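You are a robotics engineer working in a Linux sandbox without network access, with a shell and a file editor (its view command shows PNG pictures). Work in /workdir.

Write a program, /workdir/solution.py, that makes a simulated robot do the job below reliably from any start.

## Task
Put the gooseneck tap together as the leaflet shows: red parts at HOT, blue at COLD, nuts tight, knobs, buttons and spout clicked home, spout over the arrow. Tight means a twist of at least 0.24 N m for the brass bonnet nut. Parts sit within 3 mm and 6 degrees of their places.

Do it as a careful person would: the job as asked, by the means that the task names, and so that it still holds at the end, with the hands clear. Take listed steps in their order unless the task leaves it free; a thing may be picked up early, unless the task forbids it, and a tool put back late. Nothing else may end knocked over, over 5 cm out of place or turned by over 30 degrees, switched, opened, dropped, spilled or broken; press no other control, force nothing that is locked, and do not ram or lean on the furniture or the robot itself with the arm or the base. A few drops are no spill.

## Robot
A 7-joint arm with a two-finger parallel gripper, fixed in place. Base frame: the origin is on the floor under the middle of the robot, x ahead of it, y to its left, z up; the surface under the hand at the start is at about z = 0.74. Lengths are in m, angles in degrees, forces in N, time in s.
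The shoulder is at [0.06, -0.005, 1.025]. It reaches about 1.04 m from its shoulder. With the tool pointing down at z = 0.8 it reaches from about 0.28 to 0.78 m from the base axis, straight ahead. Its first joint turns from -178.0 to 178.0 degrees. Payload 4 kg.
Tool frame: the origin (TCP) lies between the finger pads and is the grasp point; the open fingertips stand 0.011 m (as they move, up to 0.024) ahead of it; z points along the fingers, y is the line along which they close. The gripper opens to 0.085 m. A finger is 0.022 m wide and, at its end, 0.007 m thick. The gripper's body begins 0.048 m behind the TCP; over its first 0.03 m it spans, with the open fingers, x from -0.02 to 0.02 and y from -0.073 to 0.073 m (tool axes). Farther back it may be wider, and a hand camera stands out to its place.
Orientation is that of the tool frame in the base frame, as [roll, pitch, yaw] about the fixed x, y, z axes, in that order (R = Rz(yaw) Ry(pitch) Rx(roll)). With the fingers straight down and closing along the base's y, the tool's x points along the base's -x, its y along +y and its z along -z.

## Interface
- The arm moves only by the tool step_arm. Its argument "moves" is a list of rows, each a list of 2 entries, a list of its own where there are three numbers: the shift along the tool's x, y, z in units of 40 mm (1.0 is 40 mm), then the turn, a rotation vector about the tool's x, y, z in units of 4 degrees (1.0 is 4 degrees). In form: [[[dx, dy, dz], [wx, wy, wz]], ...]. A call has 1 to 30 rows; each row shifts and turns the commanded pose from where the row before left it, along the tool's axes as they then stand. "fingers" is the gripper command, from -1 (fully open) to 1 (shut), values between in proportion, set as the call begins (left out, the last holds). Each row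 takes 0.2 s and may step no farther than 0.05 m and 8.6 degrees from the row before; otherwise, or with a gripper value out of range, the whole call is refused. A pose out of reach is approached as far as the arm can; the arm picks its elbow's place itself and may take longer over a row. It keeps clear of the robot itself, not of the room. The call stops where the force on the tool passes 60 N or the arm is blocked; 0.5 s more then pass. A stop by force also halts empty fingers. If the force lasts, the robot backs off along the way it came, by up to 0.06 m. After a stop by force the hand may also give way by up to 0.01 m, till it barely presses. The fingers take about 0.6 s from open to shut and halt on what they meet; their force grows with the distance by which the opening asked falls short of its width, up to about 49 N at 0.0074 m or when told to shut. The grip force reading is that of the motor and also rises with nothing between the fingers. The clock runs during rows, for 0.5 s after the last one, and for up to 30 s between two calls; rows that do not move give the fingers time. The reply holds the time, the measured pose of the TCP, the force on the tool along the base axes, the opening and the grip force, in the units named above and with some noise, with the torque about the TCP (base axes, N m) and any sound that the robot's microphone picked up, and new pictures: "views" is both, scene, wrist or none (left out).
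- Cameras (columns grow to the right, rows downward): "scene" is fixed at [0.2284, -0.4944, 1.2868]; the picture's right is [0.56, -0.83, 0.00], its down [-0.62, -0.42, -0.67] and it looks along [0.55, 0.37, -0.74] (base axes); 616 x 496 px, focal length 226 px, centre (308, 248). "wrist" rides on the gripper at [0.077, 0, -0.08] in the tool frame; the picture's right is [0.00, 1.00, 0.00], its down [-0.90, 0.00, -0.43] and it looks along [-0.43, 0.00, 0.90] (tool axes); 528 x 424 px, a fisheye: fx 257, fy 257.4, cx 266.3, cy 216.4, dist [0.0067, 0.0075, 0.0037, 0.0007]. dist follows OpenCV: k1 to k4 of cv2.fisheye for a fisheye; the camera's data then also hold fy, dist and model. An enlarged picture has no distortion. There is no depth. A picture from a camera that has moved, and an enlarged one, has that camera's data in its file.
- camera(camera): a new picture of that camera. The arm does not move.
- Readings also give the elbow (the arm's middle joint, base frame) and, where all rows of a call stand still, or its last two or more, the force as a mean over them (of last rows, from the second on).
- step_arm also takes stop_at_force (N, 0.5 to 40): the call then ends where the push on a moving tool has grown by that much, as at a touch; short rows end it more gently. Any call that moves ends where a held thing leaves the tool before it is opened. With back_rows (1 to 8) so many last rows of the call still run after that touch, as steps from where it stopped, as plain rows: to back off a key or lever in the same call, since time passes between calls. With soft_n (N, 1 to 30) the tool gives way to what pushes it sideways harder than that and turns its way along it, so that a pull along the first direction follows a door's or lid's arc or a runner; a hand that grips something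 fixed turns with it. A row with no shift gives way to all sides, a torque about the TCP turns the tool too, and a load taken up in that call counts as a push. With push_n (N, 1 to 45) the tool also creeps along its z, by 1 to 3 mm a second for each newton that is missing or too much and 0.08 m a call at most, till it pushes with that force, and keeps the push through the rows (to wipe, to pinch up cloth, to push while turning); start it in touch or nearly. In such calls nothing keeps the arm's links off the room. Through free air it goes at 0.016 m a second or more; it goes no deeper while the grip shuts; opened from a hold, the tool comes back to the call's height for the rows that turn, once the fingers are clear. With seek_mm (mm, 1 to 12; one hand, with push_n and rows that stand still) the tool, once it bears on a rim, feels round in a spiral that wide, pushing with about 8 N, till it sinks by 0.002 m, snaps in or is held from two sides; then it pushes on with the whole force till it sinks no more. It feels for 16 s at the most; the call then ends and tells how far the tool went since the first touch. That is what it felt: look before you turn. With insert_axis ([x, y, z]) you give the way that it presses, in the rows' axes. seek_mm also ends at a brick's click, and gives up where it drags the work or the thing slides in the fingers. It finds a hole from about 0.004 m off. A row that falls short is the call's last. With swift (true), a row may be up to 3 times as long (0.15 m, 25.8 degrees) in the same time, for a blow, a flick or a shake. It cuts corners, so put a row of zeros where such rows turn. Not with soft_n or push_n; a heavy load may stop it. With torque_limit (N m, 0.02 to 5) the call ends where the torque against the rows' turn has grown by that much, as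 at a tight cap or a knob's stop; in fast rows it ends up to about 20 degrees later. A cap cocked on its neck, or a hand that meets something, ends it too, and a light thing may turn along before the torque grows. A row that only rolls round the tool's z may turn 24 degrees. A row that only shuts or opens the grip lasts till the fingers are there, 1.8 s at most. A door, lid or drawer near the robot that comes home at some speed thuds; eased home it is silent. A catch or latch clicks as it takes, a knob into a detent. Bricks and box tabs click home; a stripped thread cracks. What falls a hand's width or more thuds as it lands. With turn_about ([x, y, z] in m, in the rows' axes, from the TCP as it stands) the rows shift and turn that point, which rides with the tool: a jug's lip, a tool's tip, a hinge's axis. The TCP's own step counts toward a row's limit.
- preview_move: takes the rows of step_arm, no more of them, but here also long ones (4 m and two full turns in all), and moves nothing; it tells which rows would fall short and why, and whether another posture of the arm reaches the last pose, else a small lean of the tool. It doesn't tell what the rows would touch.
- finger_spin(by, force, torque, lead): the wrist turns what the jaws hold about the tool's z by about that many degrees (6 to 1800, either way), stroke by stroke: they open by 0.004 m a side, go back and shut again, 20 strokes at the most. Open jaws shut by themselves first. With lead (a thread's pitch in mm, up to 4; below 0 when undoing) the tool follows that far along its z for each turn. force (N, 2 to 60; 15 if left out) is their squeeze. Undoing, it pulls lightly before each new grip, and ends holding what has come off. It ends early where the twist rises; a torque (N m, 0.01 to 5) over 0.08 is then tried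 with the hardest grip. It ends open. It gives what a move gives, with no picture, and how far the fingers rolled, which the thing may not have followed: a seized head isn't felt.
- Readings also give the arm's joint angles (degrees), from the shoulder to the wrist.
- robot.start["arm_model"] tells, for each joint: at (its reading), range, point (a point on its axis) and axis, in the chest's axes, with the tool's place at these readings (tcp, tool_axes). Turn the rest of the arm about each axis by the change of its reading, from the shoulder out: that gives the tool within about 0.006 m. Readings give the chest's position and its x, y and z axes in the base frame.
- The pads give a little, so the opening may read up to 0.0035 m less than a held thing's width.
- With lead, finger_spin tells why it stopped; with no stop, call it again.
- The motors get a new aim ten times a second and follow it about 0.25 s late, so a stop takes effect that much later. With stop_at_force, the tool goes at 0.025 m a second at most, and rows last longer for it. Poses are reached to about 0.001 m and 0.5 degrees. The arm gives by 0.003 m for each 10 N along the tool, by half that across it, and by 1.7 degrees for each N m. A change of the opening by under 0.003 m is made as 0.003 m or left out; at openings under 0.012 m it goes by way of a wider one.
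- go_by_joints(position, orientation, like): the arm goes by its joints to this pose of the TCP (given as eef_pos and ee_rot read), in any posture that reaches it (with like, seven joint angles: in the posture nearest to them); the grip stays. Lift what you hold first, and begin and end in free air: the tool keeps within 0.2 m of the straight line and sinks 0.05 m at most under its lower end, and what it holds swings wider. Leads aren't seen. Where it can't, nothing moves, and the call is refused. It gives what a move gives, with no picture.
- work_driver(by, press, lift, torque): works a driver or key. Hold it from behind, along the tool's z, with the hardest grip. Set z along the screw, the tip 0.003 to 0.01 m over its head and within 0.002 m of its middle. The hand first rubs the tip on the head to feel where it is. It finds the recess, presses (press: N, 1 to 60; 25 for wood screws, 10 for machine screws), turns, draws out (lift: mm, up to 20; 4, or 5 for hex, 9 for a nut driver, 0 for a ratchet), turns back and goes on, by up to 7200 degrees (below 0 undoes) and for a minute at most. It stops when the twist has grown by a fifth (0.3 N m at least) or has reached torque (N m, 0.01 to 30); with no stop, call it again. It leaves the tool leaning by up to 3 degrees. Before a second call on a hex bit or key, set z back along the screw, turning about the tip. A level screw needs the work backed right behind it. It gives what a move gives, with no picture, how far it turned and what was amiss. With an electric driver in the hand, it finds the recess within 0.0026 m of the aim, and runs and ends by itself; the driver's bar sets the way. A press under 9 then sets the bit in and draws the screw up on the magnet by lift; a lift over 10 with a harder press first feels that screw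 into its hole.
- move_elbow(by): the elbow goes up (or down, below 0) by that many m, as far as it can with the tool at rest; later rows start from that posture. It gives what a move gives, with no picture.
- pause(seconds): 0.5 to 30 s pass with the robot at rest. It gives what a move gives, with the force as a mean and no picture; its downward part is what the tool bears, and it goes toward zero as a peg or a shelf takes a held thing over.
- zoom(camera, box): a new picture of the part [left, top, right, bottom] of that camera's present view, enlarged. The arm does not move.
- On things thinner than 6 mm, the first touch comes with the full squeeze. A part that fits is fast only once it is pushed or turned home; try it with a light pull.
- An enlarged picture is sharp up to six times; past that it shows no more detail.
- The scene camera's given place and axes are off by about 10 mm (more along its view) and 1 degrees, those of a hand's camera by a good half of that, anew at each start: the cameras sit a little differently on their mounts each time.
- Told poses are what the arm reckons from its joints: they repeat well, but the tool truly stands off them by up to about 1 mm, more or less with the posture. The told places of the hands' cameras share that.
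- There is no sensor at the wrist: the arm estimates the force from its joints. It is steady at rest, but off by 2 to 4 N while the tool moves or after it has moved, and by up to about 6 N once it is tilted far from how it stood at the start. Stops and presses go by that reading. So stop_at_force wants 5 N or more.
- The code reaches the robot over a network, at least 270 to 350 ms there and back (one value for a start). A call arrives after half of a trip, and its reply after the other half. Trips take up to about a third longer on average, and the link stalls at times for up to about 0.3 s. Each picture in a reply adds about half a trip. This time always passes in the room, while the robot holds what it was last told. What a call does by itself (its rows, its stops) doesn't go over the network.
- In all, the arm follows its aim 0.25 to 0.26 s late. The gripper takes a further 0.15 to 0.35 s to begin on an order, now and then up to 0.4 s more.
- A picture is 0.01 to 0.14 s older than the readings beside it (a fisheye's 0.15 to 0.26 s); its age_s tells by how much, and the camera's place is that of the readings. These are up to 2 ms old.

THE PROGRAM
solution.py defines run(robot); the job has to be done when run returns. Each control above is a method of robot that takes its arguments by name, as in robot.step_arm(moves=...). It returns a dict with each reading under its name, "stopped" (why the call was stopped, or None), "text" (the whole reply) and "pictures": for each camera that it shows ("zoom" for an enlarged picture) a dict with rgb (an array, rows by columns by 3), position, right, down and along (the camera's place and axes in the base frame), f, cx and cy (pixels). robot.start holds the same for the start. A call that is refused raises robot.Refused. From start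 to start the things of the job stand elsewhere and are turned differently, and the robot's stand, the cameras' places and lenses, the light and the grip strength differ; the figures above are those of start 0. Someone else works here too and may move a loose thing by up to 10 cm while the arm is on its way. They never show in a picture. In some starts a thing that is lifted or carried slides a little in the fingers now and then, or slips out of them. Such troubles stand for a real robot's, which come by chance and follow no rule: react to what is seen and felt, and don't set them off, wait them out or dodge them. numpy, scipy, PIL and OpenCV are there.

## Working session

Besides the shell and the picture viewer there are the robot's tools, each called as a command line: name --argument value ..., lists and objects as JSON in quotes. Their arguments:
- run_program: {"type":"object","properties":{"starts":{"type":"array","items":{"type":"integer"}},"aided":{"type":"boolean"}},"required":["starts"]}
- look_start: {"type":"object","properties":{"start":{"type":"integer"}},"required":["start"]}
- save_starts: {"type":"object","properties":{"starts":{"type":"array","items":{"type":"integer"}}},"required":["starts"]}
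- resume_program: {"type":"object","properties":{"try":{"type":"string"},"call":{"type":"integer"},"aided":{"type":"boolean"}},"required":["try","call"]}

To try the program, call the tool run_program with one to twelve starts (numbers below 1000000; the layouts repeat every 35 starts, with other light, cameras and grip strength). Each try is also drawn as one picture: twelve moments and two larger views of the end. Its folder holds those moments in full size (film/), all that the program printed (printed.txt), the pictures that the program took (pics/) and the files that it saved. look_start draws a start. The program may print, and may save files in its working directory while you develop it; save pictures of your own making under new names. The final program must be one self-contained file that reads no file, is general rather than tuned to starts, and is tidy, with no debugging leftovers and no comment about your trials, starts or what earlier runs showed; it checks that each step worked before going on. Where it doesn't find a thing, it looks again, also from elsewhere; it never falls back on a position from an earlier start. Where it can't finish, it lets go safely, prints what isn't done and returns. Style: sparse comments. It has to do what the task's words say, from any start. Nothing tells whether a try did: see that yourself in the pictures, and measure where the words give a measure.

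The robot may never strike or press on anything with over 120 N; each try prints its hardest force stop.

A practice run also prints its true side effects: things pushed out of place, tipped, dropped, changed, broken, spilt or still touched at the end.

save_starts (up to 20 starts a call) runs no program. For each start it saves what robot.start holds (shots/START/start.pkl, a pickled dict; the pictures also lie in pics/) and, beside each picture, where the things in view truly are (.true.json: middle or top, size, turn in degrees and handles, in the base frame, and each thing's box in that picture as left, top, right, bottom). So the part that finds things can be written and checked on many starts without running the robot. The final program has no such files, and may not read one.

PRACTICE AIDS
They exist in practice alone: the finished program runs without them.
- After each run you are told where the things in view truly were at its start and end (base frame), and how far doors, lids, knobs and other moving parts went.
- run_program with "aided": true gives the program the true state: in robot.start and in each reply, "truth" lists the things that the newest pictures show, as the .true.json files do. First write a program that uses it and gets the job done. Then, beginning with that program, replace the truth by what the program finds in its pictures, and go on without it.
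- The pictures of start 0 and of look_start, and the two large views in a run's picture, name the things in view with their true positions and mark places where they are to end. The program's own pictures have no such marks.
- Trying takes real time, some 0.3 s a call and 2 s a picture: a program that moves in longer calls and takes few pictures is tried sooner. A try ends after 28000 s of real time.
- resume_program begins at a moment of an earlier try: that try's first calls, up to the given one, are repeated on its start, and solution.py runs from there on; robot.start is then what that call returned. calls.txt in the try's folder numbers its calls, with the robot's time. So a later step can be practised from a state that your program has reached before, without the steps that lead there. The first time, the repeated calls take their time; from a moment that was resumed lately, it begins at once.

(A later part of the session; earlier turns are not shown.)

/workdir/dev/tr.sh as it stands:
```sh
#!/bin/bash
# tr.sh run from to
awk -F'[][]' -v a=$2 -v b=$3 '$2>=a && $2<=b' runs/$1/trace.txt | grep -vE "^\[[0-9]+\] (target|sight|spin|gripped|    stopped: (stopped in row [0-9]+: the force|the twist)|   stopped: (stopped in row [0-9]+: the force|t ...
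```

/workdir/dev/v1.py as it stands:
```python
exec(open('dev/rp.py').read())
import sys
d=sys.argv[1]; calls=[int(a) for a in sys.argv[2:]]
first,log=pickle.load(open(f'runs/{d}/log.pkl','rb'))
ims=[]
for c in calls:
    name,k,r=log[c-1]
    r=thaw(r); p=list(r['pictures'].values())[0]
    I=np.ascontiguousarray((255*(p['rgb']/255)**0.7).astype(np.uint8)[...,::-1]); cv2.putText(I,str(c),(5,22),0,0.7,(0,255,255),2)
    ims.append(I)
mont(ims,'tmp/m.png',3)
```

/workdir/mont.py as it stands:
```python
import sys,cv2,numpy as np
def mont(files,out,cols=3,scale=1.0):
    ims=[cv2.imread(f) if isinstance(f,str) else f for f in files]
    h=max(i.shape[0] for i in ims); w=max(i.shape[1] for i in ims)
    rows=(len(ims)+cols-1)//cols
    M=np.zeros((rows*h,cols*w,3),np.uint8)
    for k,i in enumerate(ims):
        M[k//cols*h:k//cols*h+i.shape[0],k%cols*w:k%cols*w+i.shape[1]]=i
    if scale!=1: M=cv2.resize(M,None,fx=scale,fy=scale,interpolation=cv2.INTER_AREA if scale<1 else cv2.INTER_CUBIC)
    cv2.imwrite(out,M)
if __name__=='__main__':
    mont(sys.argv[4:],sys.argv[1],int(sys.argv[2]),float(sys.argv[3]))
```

```bash
cd /workdir; dev/tr.sh 023_start16 100 166 150
```

```text
[101] pick nut [ 0.532 -0.011 0.747] 0 cost 3.1 [1. 0. 0.] 56.0 None
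[104] revisit nut 0.73 [-0.330 0.072 -0.445] | err [ 0. -0. -1.] tilt 0/0
[107] revisit nut 0.572 [0.219 0.055 0.364 ] | err [ 1. -0. -0.] tilt 0/0
[111] INJECT drop nut hover [ 0.569 -0.237 0.876]
[112] PROBLEM the part slipped out of the fingers
[115] identify tan [ 0.481 -0.248 0.754] standing nut 0.76
[115] identify tan [ 0.481 -0.248 0.754] lying nut 0.461
[115] leaning nut 0.659 30.1
[115] leaning nut 0.656 23.1
[115] leaning nut 0.667 24.6
[118] identify tan [ 0.478 -0.248 0.754] standing nut 0.766
[118] identify tan [ 0.478 -0.248 0.754] lying nut 0.278
[118] leaning nut 0.77 28.8
[118] leaning nut 0.767 19.6
[118] leaning nut 0.749 20.9
[119] identify unclear [ 0.593 -0.032 0.784] standing nut 0.679
[119] identify unclear [ 0.593 -0.032 0.784] standing knob 0.5
[119] identify unclear [ 0.593 -0.032 0.784] standing collar 0.481
[119] identify unclear [ 0.593 -0.032 0.784] lying nut 0.334
[119] identify unclear [ 0.593 -0.032 0.784] lying knob 0.528
[119] identify unclear [ 0.593 -0.032 0.784] lying collar 0.654
[119] leaning nut 0.676 104.2
[119] leaning nut 0.679 104.2
[119] leaning nut 0.68 104.2
[122] identify tan [ 0.479 -0.244 0.754] standing nut 0.657
[122] identify tan [ 0.479 -0.244 0.754] lying nut 0.328
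[122] leaning nut 0.587 43.7
[122] leaning nut 0.613 50.1
[122] leaning nut 0.626 50.0
[123] identify unclear [ 0.599 -0.035 0.784] standing nut 0.635
[123] identify unclear [ 0.599 -0.035 0.784] standing knob 0.4
[123] identify unclear [ 0.599 -0.035 0.784] standing collar 0.457
[123] identify unclear [ 0.599 -0.035 0.784] lying nut 0.39
[123] identify unclear [ 0.599 -0.035 0.784] lying knob 0.421
[123] identify unclear [ 0.599 -0.035 0.784] lying collar 0.431
[123] leaning nut 0.527 78.1
[123] leaning nut 0.63 79.9
[123] leaning nut 0.736 83.4
[123] listed nut 0.666 [ 0.563 -0.048 0.788 ] 83.4 | err [-46. -0. -22.] tilt 83/0
[123] pick nut [ 0.563 -0.048 0.788 ] 83.4 cost 22.3 [ 5. 0. 15.] 56.0 0
[126] revisit nut 0.317 [ 5.793 10.337 -11.976] | err [-40. 10. -34.] tilt 77/0
[126] PROBLEM the nut is no longer there
[129] identify tan [ 0.480 -0.245 0.754] standing nut 0.61
[129] identify tan [ 0.480 -0.245 0.754] lying nut 0.367
[129] leaning nut 0.522 53.1
[129] leaning nut 0.536 53.5
[129] leaning nut 0.556 54.0
[132] identify tan [ 0.477 -0.248 0.754] standing nut 0.777
[132] identify tan [ 0.477 -0.248 0.754] lying nut 0.255
[132] leaning nut 0.758 28.4
[132] leaning nut 0.733 20.2
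[132] leaning nut 0.742 20.7
[133] identify unclear [ 0.592 -0.038 0.784] standing nut 0.676
[133] identify unclear [ 0.592 -0.038 0.784] standing knob 0.489
[133] identify unclear [ 0.592 -0.038 0.784] standing collar 0.479
[133] identify unclear [ 0.592 -0.038 0.784] lying nut 0.342
[133] identify unclear [ 0.592 -0.038 0.784] lying knob 0.553
[133] identify unclear [ 0.592 -0.038 0.784] lying collar 0.655
[133] leaning nut 0.669 104.3
[133] leaning nut 0.667 104.2
[133] leaning nut 0.679 104.2
[136] identify tan [ 0.479 -0.244 0.754] standing nut 0.656
[136] identify tan [ 0.479 -0.244 0.754] lying nut 0.36
[136] leaning nut 0.601 40.4
[136] leaning nut 0.604 50.3
[136] leaning nut 0.599 50.5
[137] identify unclear [ 0.607 -0.029 0.784] standing nut 0.643
[137] identify unclear [ 0.607 -0.029 0.784] standing knob 0.378
[137] identify unclear [ 0.607 -0.029 0.784] standing collar 0.459
[137] identify unclear [ 0.607 -0.029 0.784] lying nut 0.387
[137] identify unclear [ 0.607 -0.029 0.784] lying knob 0.437
[137] identify unclear [ 0.607 -0.029 0.784] lying collar 0.457
[137] leaning nut 0.588 74.0
[137] leaning nut 0.589 74.0
[137] leaning nut 0.655 76.6
[140] identify tan [ 0.477 -0.248 0.754] standing nut 0.689
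[140] identify tan [ 0.477 -0.248 0.754] lying nut 0.196
[140] leaning nut 0.751 14.9
[140] leaning nut 0.76 15.2
[140] leaning nut 0.766 15.0
[141] identify unclear [ 0.602 -0.066 0.784] standing nut 0.426
[141] identify unclear [ 0.602 -0.066 0.784] standing knob 0.316
[141] identify unclear [ 0.602 -0.066 0.784] standing collar 0.31
[141] identify unclear [ 0.602 -0.066 0.784] lying nut 0.322
[141] identify unclear [ 0.602 -0.066 0.784] lying knob 0.369
[141] identify unclear [ 0.602 -0.066 0.784] lying collar 0.373
[141] leaning nut 0.536 8.8
[141] leaning nut 0.574 5.5
[141] leaning nut 0.571 6.7
[144] identify tan [ 0.481 -0.247 0.754] standing nut 0.737
[144] identify tan [ 0.481 -0.247 0.754] lying nut 0.4
[144] leaning nut 0.652 33.1
[144] leaning nut 0.663 38.1
[144] leaning nut 0.663 41.0
[145] identify tan [ 0.751 -0.429 0.754] standing nut 0.241
[145] identify tan [ 0.751 -0.429 0.754] lying nut 0.45
[145] leaning nut 0.579 106.2
[145] leaning nut 0.58 106.3
[145] leaning nut 0.578 106.3
[145] listed nut 0.508 [ 0.755 -0.436 0.757] 106.3 | err [ 288. -190. 10.] tilt 106/180
[145] PROBLEM there is no room to take the nut
[150] identify tan [ 0.477 -0.247 0.754] standing nut 0.766
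[150] identify tan [ 0.477 -0.247 0.754] lying nut 0.254
[150] leaning nut 0.762 28.5
[150] leaning nut 0.75 20.3
[150] leaning nut 0.765 27.7
[151] identify unclear [ 0.592 -0.040 0.784] standing nut 0.682
[151] identify unclear [ 0.592 -0.040 0.784] standing knob 0.513
[151] identify unclear [ 0.592 -0.040 0.784] standing collar 0.475
[151] identify unclear [ 0.592 -0.040 0.784] lying nut 0.339
[151] identify unclear [ 0.592 -0.040 0.784] lying knob 0.566
[151] identify unclear [ 0.592 -0.040 0.784] lying collar 0.665
[151] leaning nut 0.66 104.3
[151] leaning nut 0.671 104.3
[151] leaning nut 0.679 104.3
[154] identify tan [ 0.479 -0.245 0.754] standing nut 0.646
[154] identify tan [ 0.479 -0.245 0.754] lying nut 0.35
[154] leaning nut 0.619 49.0
[154] leaning nut 0.612 50.8
[154] leaning nut 0.618 50.7
[155] identify unclear [ 0.603 -0.030 0.784] standing nut 0.619
[155] identify unclear [ 0.603 -0.030 0.784] standing knob 0.408
[155] identify unclear [ 0.603 -0.030 0.784] standing collar 0.442
[155] identify unclear [ 0.603 -0.030 0.784] lying nut 0.397
[155] identify unclear [ 0.603 -0.030 0.784] lying knob 0.401
[155] identify unclear [ 0.603 -0.030 0.784] lying collar 0.465
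[155] leaning nut 0.568 74.0
[155] leaning nut 0.577 74.0
[155] leaning nut 0.656 76.5
[158] identify tan [ 0.477 -0.249 0.754] standing nut 0.723
[158] identify tan [ 0.477 -0.249 0.754] lying nut 0.195
[158] leaning nut 0.745 169.8
[158] leaning nut 0.741 170.7
[158] leaning nut 0.752 170.6
[159] identify unclear [ 0.578 -0.168 0.784] standing nut 0.252
[159] identify unclear [ 0.578 -0.168 0.784] standing knob 0.164
[159] identify unclear [ 0.578 -0.168 0.784] standing collar 0.177
[159] identify unclear [ 0.578 -0.168 0.784] lying nut 0.26
[159] identify unclear [ 0.578 -0.168 0.784] lying knob 0.389
[159] identify unclear [ 0.578 -0.168 0.784] lying collar 0.502
[159] leaning nut 0.517 115.6
[159] leaning nut 0.575 113.5
[159] leaning nut 0.582 113.5
[159] listed nut 0.512 [ 0.574 -0.143 0.787] 113.5 | err [-36. -95. -22.] tilt 114/0
[159] PROBLEM there is no room to take the nut
[162] identify tan [ 0.481 -0.246 0.754] standing nut 0.726
[162] identify tan [ 0.481 -0.246 0.754] lying nut 0.39
[162] leaning nut 0.658 43.2
[162] leaning nut 0.626 39.2
[162] leaning nut 0.685 35.1
[165] identify tan [ 0.478 -0.247 0.754] standing nut 0.746
[165] identify tan [ 0.478 -0.247 0.754] lying nut 0.261
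[165] leaning nut 0.769 29.6
[165] leaning nut 0.739 31.0
[165] leaning nut 0.745 30.5
[166] identify unclear [ 0.581 -0.131 0.784] standing nut 0.251
[166] identify unclear [ 0.581 -0.131 0.784] standing knob 0.184
[166] identify unclear [ 0.581 -0.131 0.784] standing collar 0.194
[166] identify unclear [ 0.581 -0.131 0.784] lying nut 0.499
[166] identify unclear [ 0.581 -0.131 0.784] lying knob 0.446
[166] identify unclear [ 0.581 -0.131 0.784] lying collar 0.578
[166] leaning nut 0.6 76.7
[166] leaning nut 0.603 76.7
[166] leaning nut 0.693 79.3
[166] listed nut 0.623 [ 0.574 -0.106 0.788] 79.3 | err [-35. -59. -22.] tilt 79/0
[166] PROBLEM there is no room to take the nut
```

```bash
cd /workdir; grep -n "PROBLEM\|INJECT" runs/023_start15/trace.txt | cut -c1-110 | head -30;  grep -n "PROBLEM\|INJECT" runs/023_start13/trace.txt | cut -c1-110 | head -40; grep -n "PROBLEM\|INJECT" runs/023_start19/trace.txt | cut -c1-110 | head -6
```

```text
33:[40] INJECT drop red cartridge lift [0.3535 0.2658 0.831 ]
34:[41] PROBLEM the part slipped out of the fingers
52:[69] INJECT drop blue cartridge way [0.5259 0.0163 0.8496]
53:[70] PROBLEM the part slipped out of the fingers
90:[125] INJECT drop nut hover [ 0.5685 -0.1361  0.879 ]
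91:[126] PROBLEM the part slipped out of the fingers
126:[139] PROBLEM there is no room to take the nut
161:[152] PROBLEM there is no room to take the nut
184:[162] PROBLEM the nut is no longer there
214:[172] PROBLEM there is no room to take the nut
232:[181] PROBLEM the nut is no longer there
255:[191] PROBLEM the nut is no longer there
278:[201] PROBLEM the nut is no longer there
301:[211] PROBLEM the nut is no longer there
336:[224] PROBLEM there is no room to take the nut
43:[57] INJECT drop blue cartridge way [ 0.6266 -0.1221  0.8924]
44:[58] PROBLEM the part slipped out of the fingers
101:[131] PROBLEM the fingers did not close on the nut
107:[135] PROBLEM the nut is no longer there
150:[215] INJECT drop red button way [0.497  0.1081 0.8554]
151:[216] PROBLEM the part slipped out of the fingers
158:[222] PROBLEM the red button is not as it was
162:[225] PROBLEM the red button is not as it was
167:[231] PROBLEM the red button is not as it was
235:[352] INJECT drop spout way [ 0.639  -0.141   0.9831]
237:[353] PROBLEM the part slipped out of the fingers
249:[366] PROBLEM the fingers did not close on the spout
252:[371] PROBLEM the spout is no longer there
262:[379] PROBLEM the spout is no longer there
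272:[387] PROBLEM the spout is no longer there
282:[395] PROBLEM the spout is no longer there
292:[403] PROBLEM the spout is no longer there
304:[418] PROBLEM the fingers did not close on the spout
307:[421] PROBLEM the spout is no longer there
317:[429] PROBLEM the spout is no longer there
327:[437] PROBLEM the spout is no longer there
337:[445] PROBLEM the spout is no longer there
347:[453] PROBLEM the spout is no longer there
357:[461] PROBLEM the spout is no longer there
367:[469] PROBLEM the spout is no longer there
377:[477] PROBLEM the spout is no longer there
387:[485] PROBLEM the spout is no longer there
397:[493] PROBLEM the spout is no longer there
407:[501] PROBLEM the spout is no longer there
417:[509] PROBLEM the spout is no longer there
37:[42] INJECT drop red cartridge way [0.4522 0.4927 0.8542]
38:[43] PROBLEM the part slipped out of the fingers
56:[72] INJECT drop blue cartridge way [0.6242 0.3917 0.8941]
57:[73] PROBLEM the part slipped out of the fingers
66:[78] PROBLEM there is no room to take the blue cartridge
75:[83] PROBLEM there is no room to take the blue cartridge
```

```bash
cd /workdir; dev/tr.sh 023_start15 125 162 150; echo; dev/tr.sh 023_start13 352 380 150; echo;  dev/tr.sh 023_start19 72 78 150
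```

```text
[125] INJECT drop nut hover [ 0.568 -0.136 0.879 ]
[126] PROBLEM the part slipped out of the fingers
[129] identify tan [ 0.487 -0.132 0.754] standing nut 0.759
[129] identify tan [ 0.487 -0.132 0.754] lying nut 0.455
[129] leaning nut 0.764 175.2
[129] leaning nut 0.776 174.9
[129] leaning nut 0.776 175.9
[132] identify tan [ 0.484 -0.130 0.754] standing nut 0.777
[132] identify tan [ 0.484 -0.130 0.754] lying nut 0.253
[132] leaning nut 0.763 169.0
[132] leaning nut 0.789 168.1
[132] leaning nut 0.794 168.0
[135] identify unclear [0.595 0.066 0.784] standing nut 0.578
[135] identify unclear [0.595 0.066 0.784] standing knob 0.394
[135] identify unclear [0.595 0.066 0.784] standing collar 0.469
[135] identify unclear [0.595 0.066 0.784] lying nut 0.349
[135] identify unclear [0.595 0.066 0.784] lying knob 0.3
[135] identify unclear [0.595 0.066 0.784] lying collar 0.504
[135] leaning nut 0.551 76.3
[135] leaning nut 0.552 76.3
[135] leaning nut 0.611 78.9
[138] identify tan [ 0.483 -0.133 0.754] standing nut 0.764
[138] identify tan [ 0.483 -0.133 0.754] lying nut 0.261
[138] leaning nut 0.87 15.4
[138] leaning nut 0.859 15.6
[138] leaning nut 0.856 16.2
[139] identify unclear [0.588 0.044 0.784] standing nut 0.331
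[139] identify unclear [0.588 0.044 0.784] standing knob 0.24
[139] identify unclear [0.588 0.044 0.784] standing collar 0.219
[139] identify unclear [0.588 0.044 0.784] lying nut 0.391
[139] identify unclear [0.588 0.044 0.784] lying knob 0.41
[139] identify unclear [0.588 0.044 0.784] lying collar 0.606
[139] leaning nut 0.538 75.5
[139] leaning nut 0.604 74.3
[139] leaning nut 0.595 74.2
[139] listed nut 0.525 [0.590 0.046 0.789 ] 74.2 | err [-20. -5. -21.] tilt 74/0
[139] PROBLEM there is no room to take the nut
[142] identify tan [ 0.487 -0.127 0.754] standing nut 0.641
[142] identify tan [ 0.487 -0.127 0.754] lying nut 0.409
[142] leaning nut 0.607 61.0
[142] leaning nut 0.627 56.9
[142] leaning nut 0.612 56.9
[145] identify tan [ 0.484 -0.129 0.754] standing nut 0.775
[145] identify tan [ 0.484 -0.129 0.754] lying nut 0.235
[145] leaning nut 0.774 18.3
[145] leaning nut 0.828 24.8
[145] leaning nut 0.826 26.2
[148] identify unclear [0.594 0.066 0.784] standing nut 0.577
[148] identify unclear [0.594 0.066 0.784] standing knob 0.388
[148] identify unclear [0.594 0.066 0.784] standing collar 0.473
[148] identify unclear [0.594 0.066 0.784] lying nut 0.325
[148] identify unclear [0.594 0.066 0.784] lying knob 0.381
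[148] identify unclear [0.594 0.066 0.784] lying collar 0.522
[148] leaning nut 0.476 103.7
[148] leaning nut 0.552 104.7
[148] leaning nut 0.542 104.8
[151] identify tan [ 0.483 -0.132 0.754] standing nut 0.736
[151] identify tan [ 0.483 -0.132 0.754] lying nut 0.251
[151] leaning nut 0.866 16.1
[151] leaning nut 0.862 20.0
[151] leaning nut 0.861 19.1
[152] identify unclear [0.589 0.067 0.784] standing nut 0.283
[152] identify unclear [0.589 0.067 0.784] standing knob 0.235
[152] identify unclear [0.589 0.067 0.784] standing collar 0.231
[152] identify unclear [0.589 0.067 0.784] lying nut 0.315
[152] identify unclear [0.589 0.067 0.784] lying knob 0.306
[152] identify unclear [0.589 0.067 0.784] lying collar 0.467
[152] leaning nut 0.522 74.6
[152] leaning nut 0.667 71.7
[152] leaning nut 0.668 71.7
[152] listed nut 0.598 [0.583 0.031 0.809] 71.7 | err [-26. -20. -1.] tilt 72/0
[152] PROBLEM there is no room to take the nut
[155] identify tan [ 0.487 -0.126 0.754] standing nut 0.678
[155] identify tan [ 0.487 -0.126 0.754] lying nut 0.505
[155] leaning nut 0.666 4.4
[155] leaning nut 0.657 4.2
[155] leaning nut 0.656 4.0
[158] identify tan [ 0.484 -0.130 0.754] standing nut 0.773
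[158] identify tan [ 0.484 -0.130 0.754] lying nut 0.23
[158] leaning nut 0.827 167.4
[158] leaning nut 0.832 164.9
[158] leaning nut 0.84 165.7
[159] identify unclear [0.569 0.050 0.784] standing nut 0.381
[159] identify unclear [0.569 0.050 0.784] standing knob 0.219
[159] identify unclear [0.569 0.050 0.784] standing collar 0.287
[159] identify unclear [0.569 0.050 0.784] lying nut 0.541
[159] identify unclear [0.569 0.050 0.784] lying knob 0.627
[159] identify unclear [0.569 0.050 0.784] lying collar 0.606
[159] leaning nut 0.558 91.4
[159] leaning nut 0.584 94.2
[159] leaning nut 0.556 91.5
[159] listed nut 0.541 [0.559 0.036 0.787] 89.5 | err [-51. -16. -23.] tilt 90/0
[159] pick nut [0.559 0.036 0.787] 89.5 cost 22.4 [-6. 0. 0.] 56.0 90
[162] revisit nut 0.235 [ 6.655 3.444 -0.113] | err [-44. -12. -23.] tilt 90/0
[162] PROBLEM the nut is no longer there

[352] INJECT drop spout way [ 0.639 -0.141 0.983]
[353] PROBLEM the part slipped out of the fingers
[355] stand 0.818 [ 0.722 -0.392 0.770]
[356] spout 0.167 [ 0.719 -0.391 0.743] 108.4 1.8
[357] identify other [ 0.644 -0.218 0.755] lying spout 0.544
[357] leaning spout 0.605 63.1
[357] leaning spout 0.608 63.6
[357] leaning spout 0.608 65.0
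[357] listed spout 0.544 [ 0.668 -0.175 0.756] 93.4 | err [ -2. 2. -12.] tilt 93/95 yaw 107
[357] pick spout [ 0.668 -0.175 0.756] 93.4 cost 32.1 [ 50. 0. -30.] 29.0 90
[360] revisit spout 0.705 [-0.536 -0.021 -0.033] | err [ -2. 3. -12.] tilt 93/95 yaw 106
[363] revisit spout 0.7 [-0.021 0.234 0.021] | err [ -3. 3. -12.] tilt 93/95 yaw 106
[366] PROBLEM the fingers did not close on the spout
[366] pick spout [ 0.668 -0.174 0.756] 93.4 cost 33.6 [-131. -0. 30.] 29.0 90
[371] revisit spout 0.405 [32.553 4.489 0.960] | err [ 30. 8. -12.] tilt 93/96 yaw 110
[371] PROBLEM the spout is no longer there
[374] stand 0.825 [ 0.722 -0.396 0.770]
[375] spout 0.277 [ 0.738 -0.374 0.742] 111.2 4.7
[376] identify other [ 0.644 -0.223 0.755] lying spout 0.572
[376] leaning spout 0.63 96.7
[376] leaning spout 0.628 97.2
[376] leaning spout 0.628 97.2
[376] listed spout 0.572 [ 0.669 -0.174 0.756] 93.4 | err [ -1. 3. -13.] tilt 93/96 yaw 111
[376] pick spout [ 0.669 -0.174 0.756] 93.4 cost 32.0 [-129. -0. 30.] 39.0 90
[379] revisit spout 0.292 [24.174 6.114 0.291] | err [ 22. 9. -13.] tilt 93/96 yaw 110
[379] PROBLEM the spout is no longer there

[72] INJECT drop blue cartridge way [0.624 0.391 0.894]
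[73] PROBLEM the part slipped out of the fingers
[78] identify blue [0.661 0.361 0.784] standing blue cartridge 0.319
[78] identify blue [0.661 0.361 0.784] standing blue button 0.418
[78] identify blue [0.661 0.361 0.784] lying blue cartridge 0.556
[78] identify blue [0.661 0.361 0.784] lying blue button 0.564
[78] leaning blue cartridge 0.578 81.7
[78] leaning blue cartridge 0.598 78.4
[78] leaning blue cartridge 0.598 78.4
[78] listed blue cartridge 0.556 [0.671 0.365 0.801] 81.2 | err [-0. 0. -1.] tilt 81/81
[78] PROBLEM there is no room to take the blue cartridge
```

```bash
cd /workdir; python3 dev/v1.py 023_start15 129 138 151 && cp tmp/m.png tmp/m1.png; python3 dev/v1.py 023_start13 357 360 376 && cp tmp/m.png tmp/m2.png; python3 dev/v1.py 023_start19 78 && cp tmp/m.png tmp/m3.png; python3 -c "
import cv2,numpy as np
from mont import mont
a=[cv2.imread(f'tmp/m{i}.png') for i in (1,2,3)]
w=max(x.shape[1] for x in a)
a=[np.pad(x,((0,0),(0,w-x.shape[1]),(0,0))) for x in a]
cv2.imwrite('tmp/m.png',np.vstack(a)); print(np.vstack(a).shape)"
```

```text
(1584, 1584, 3)
```

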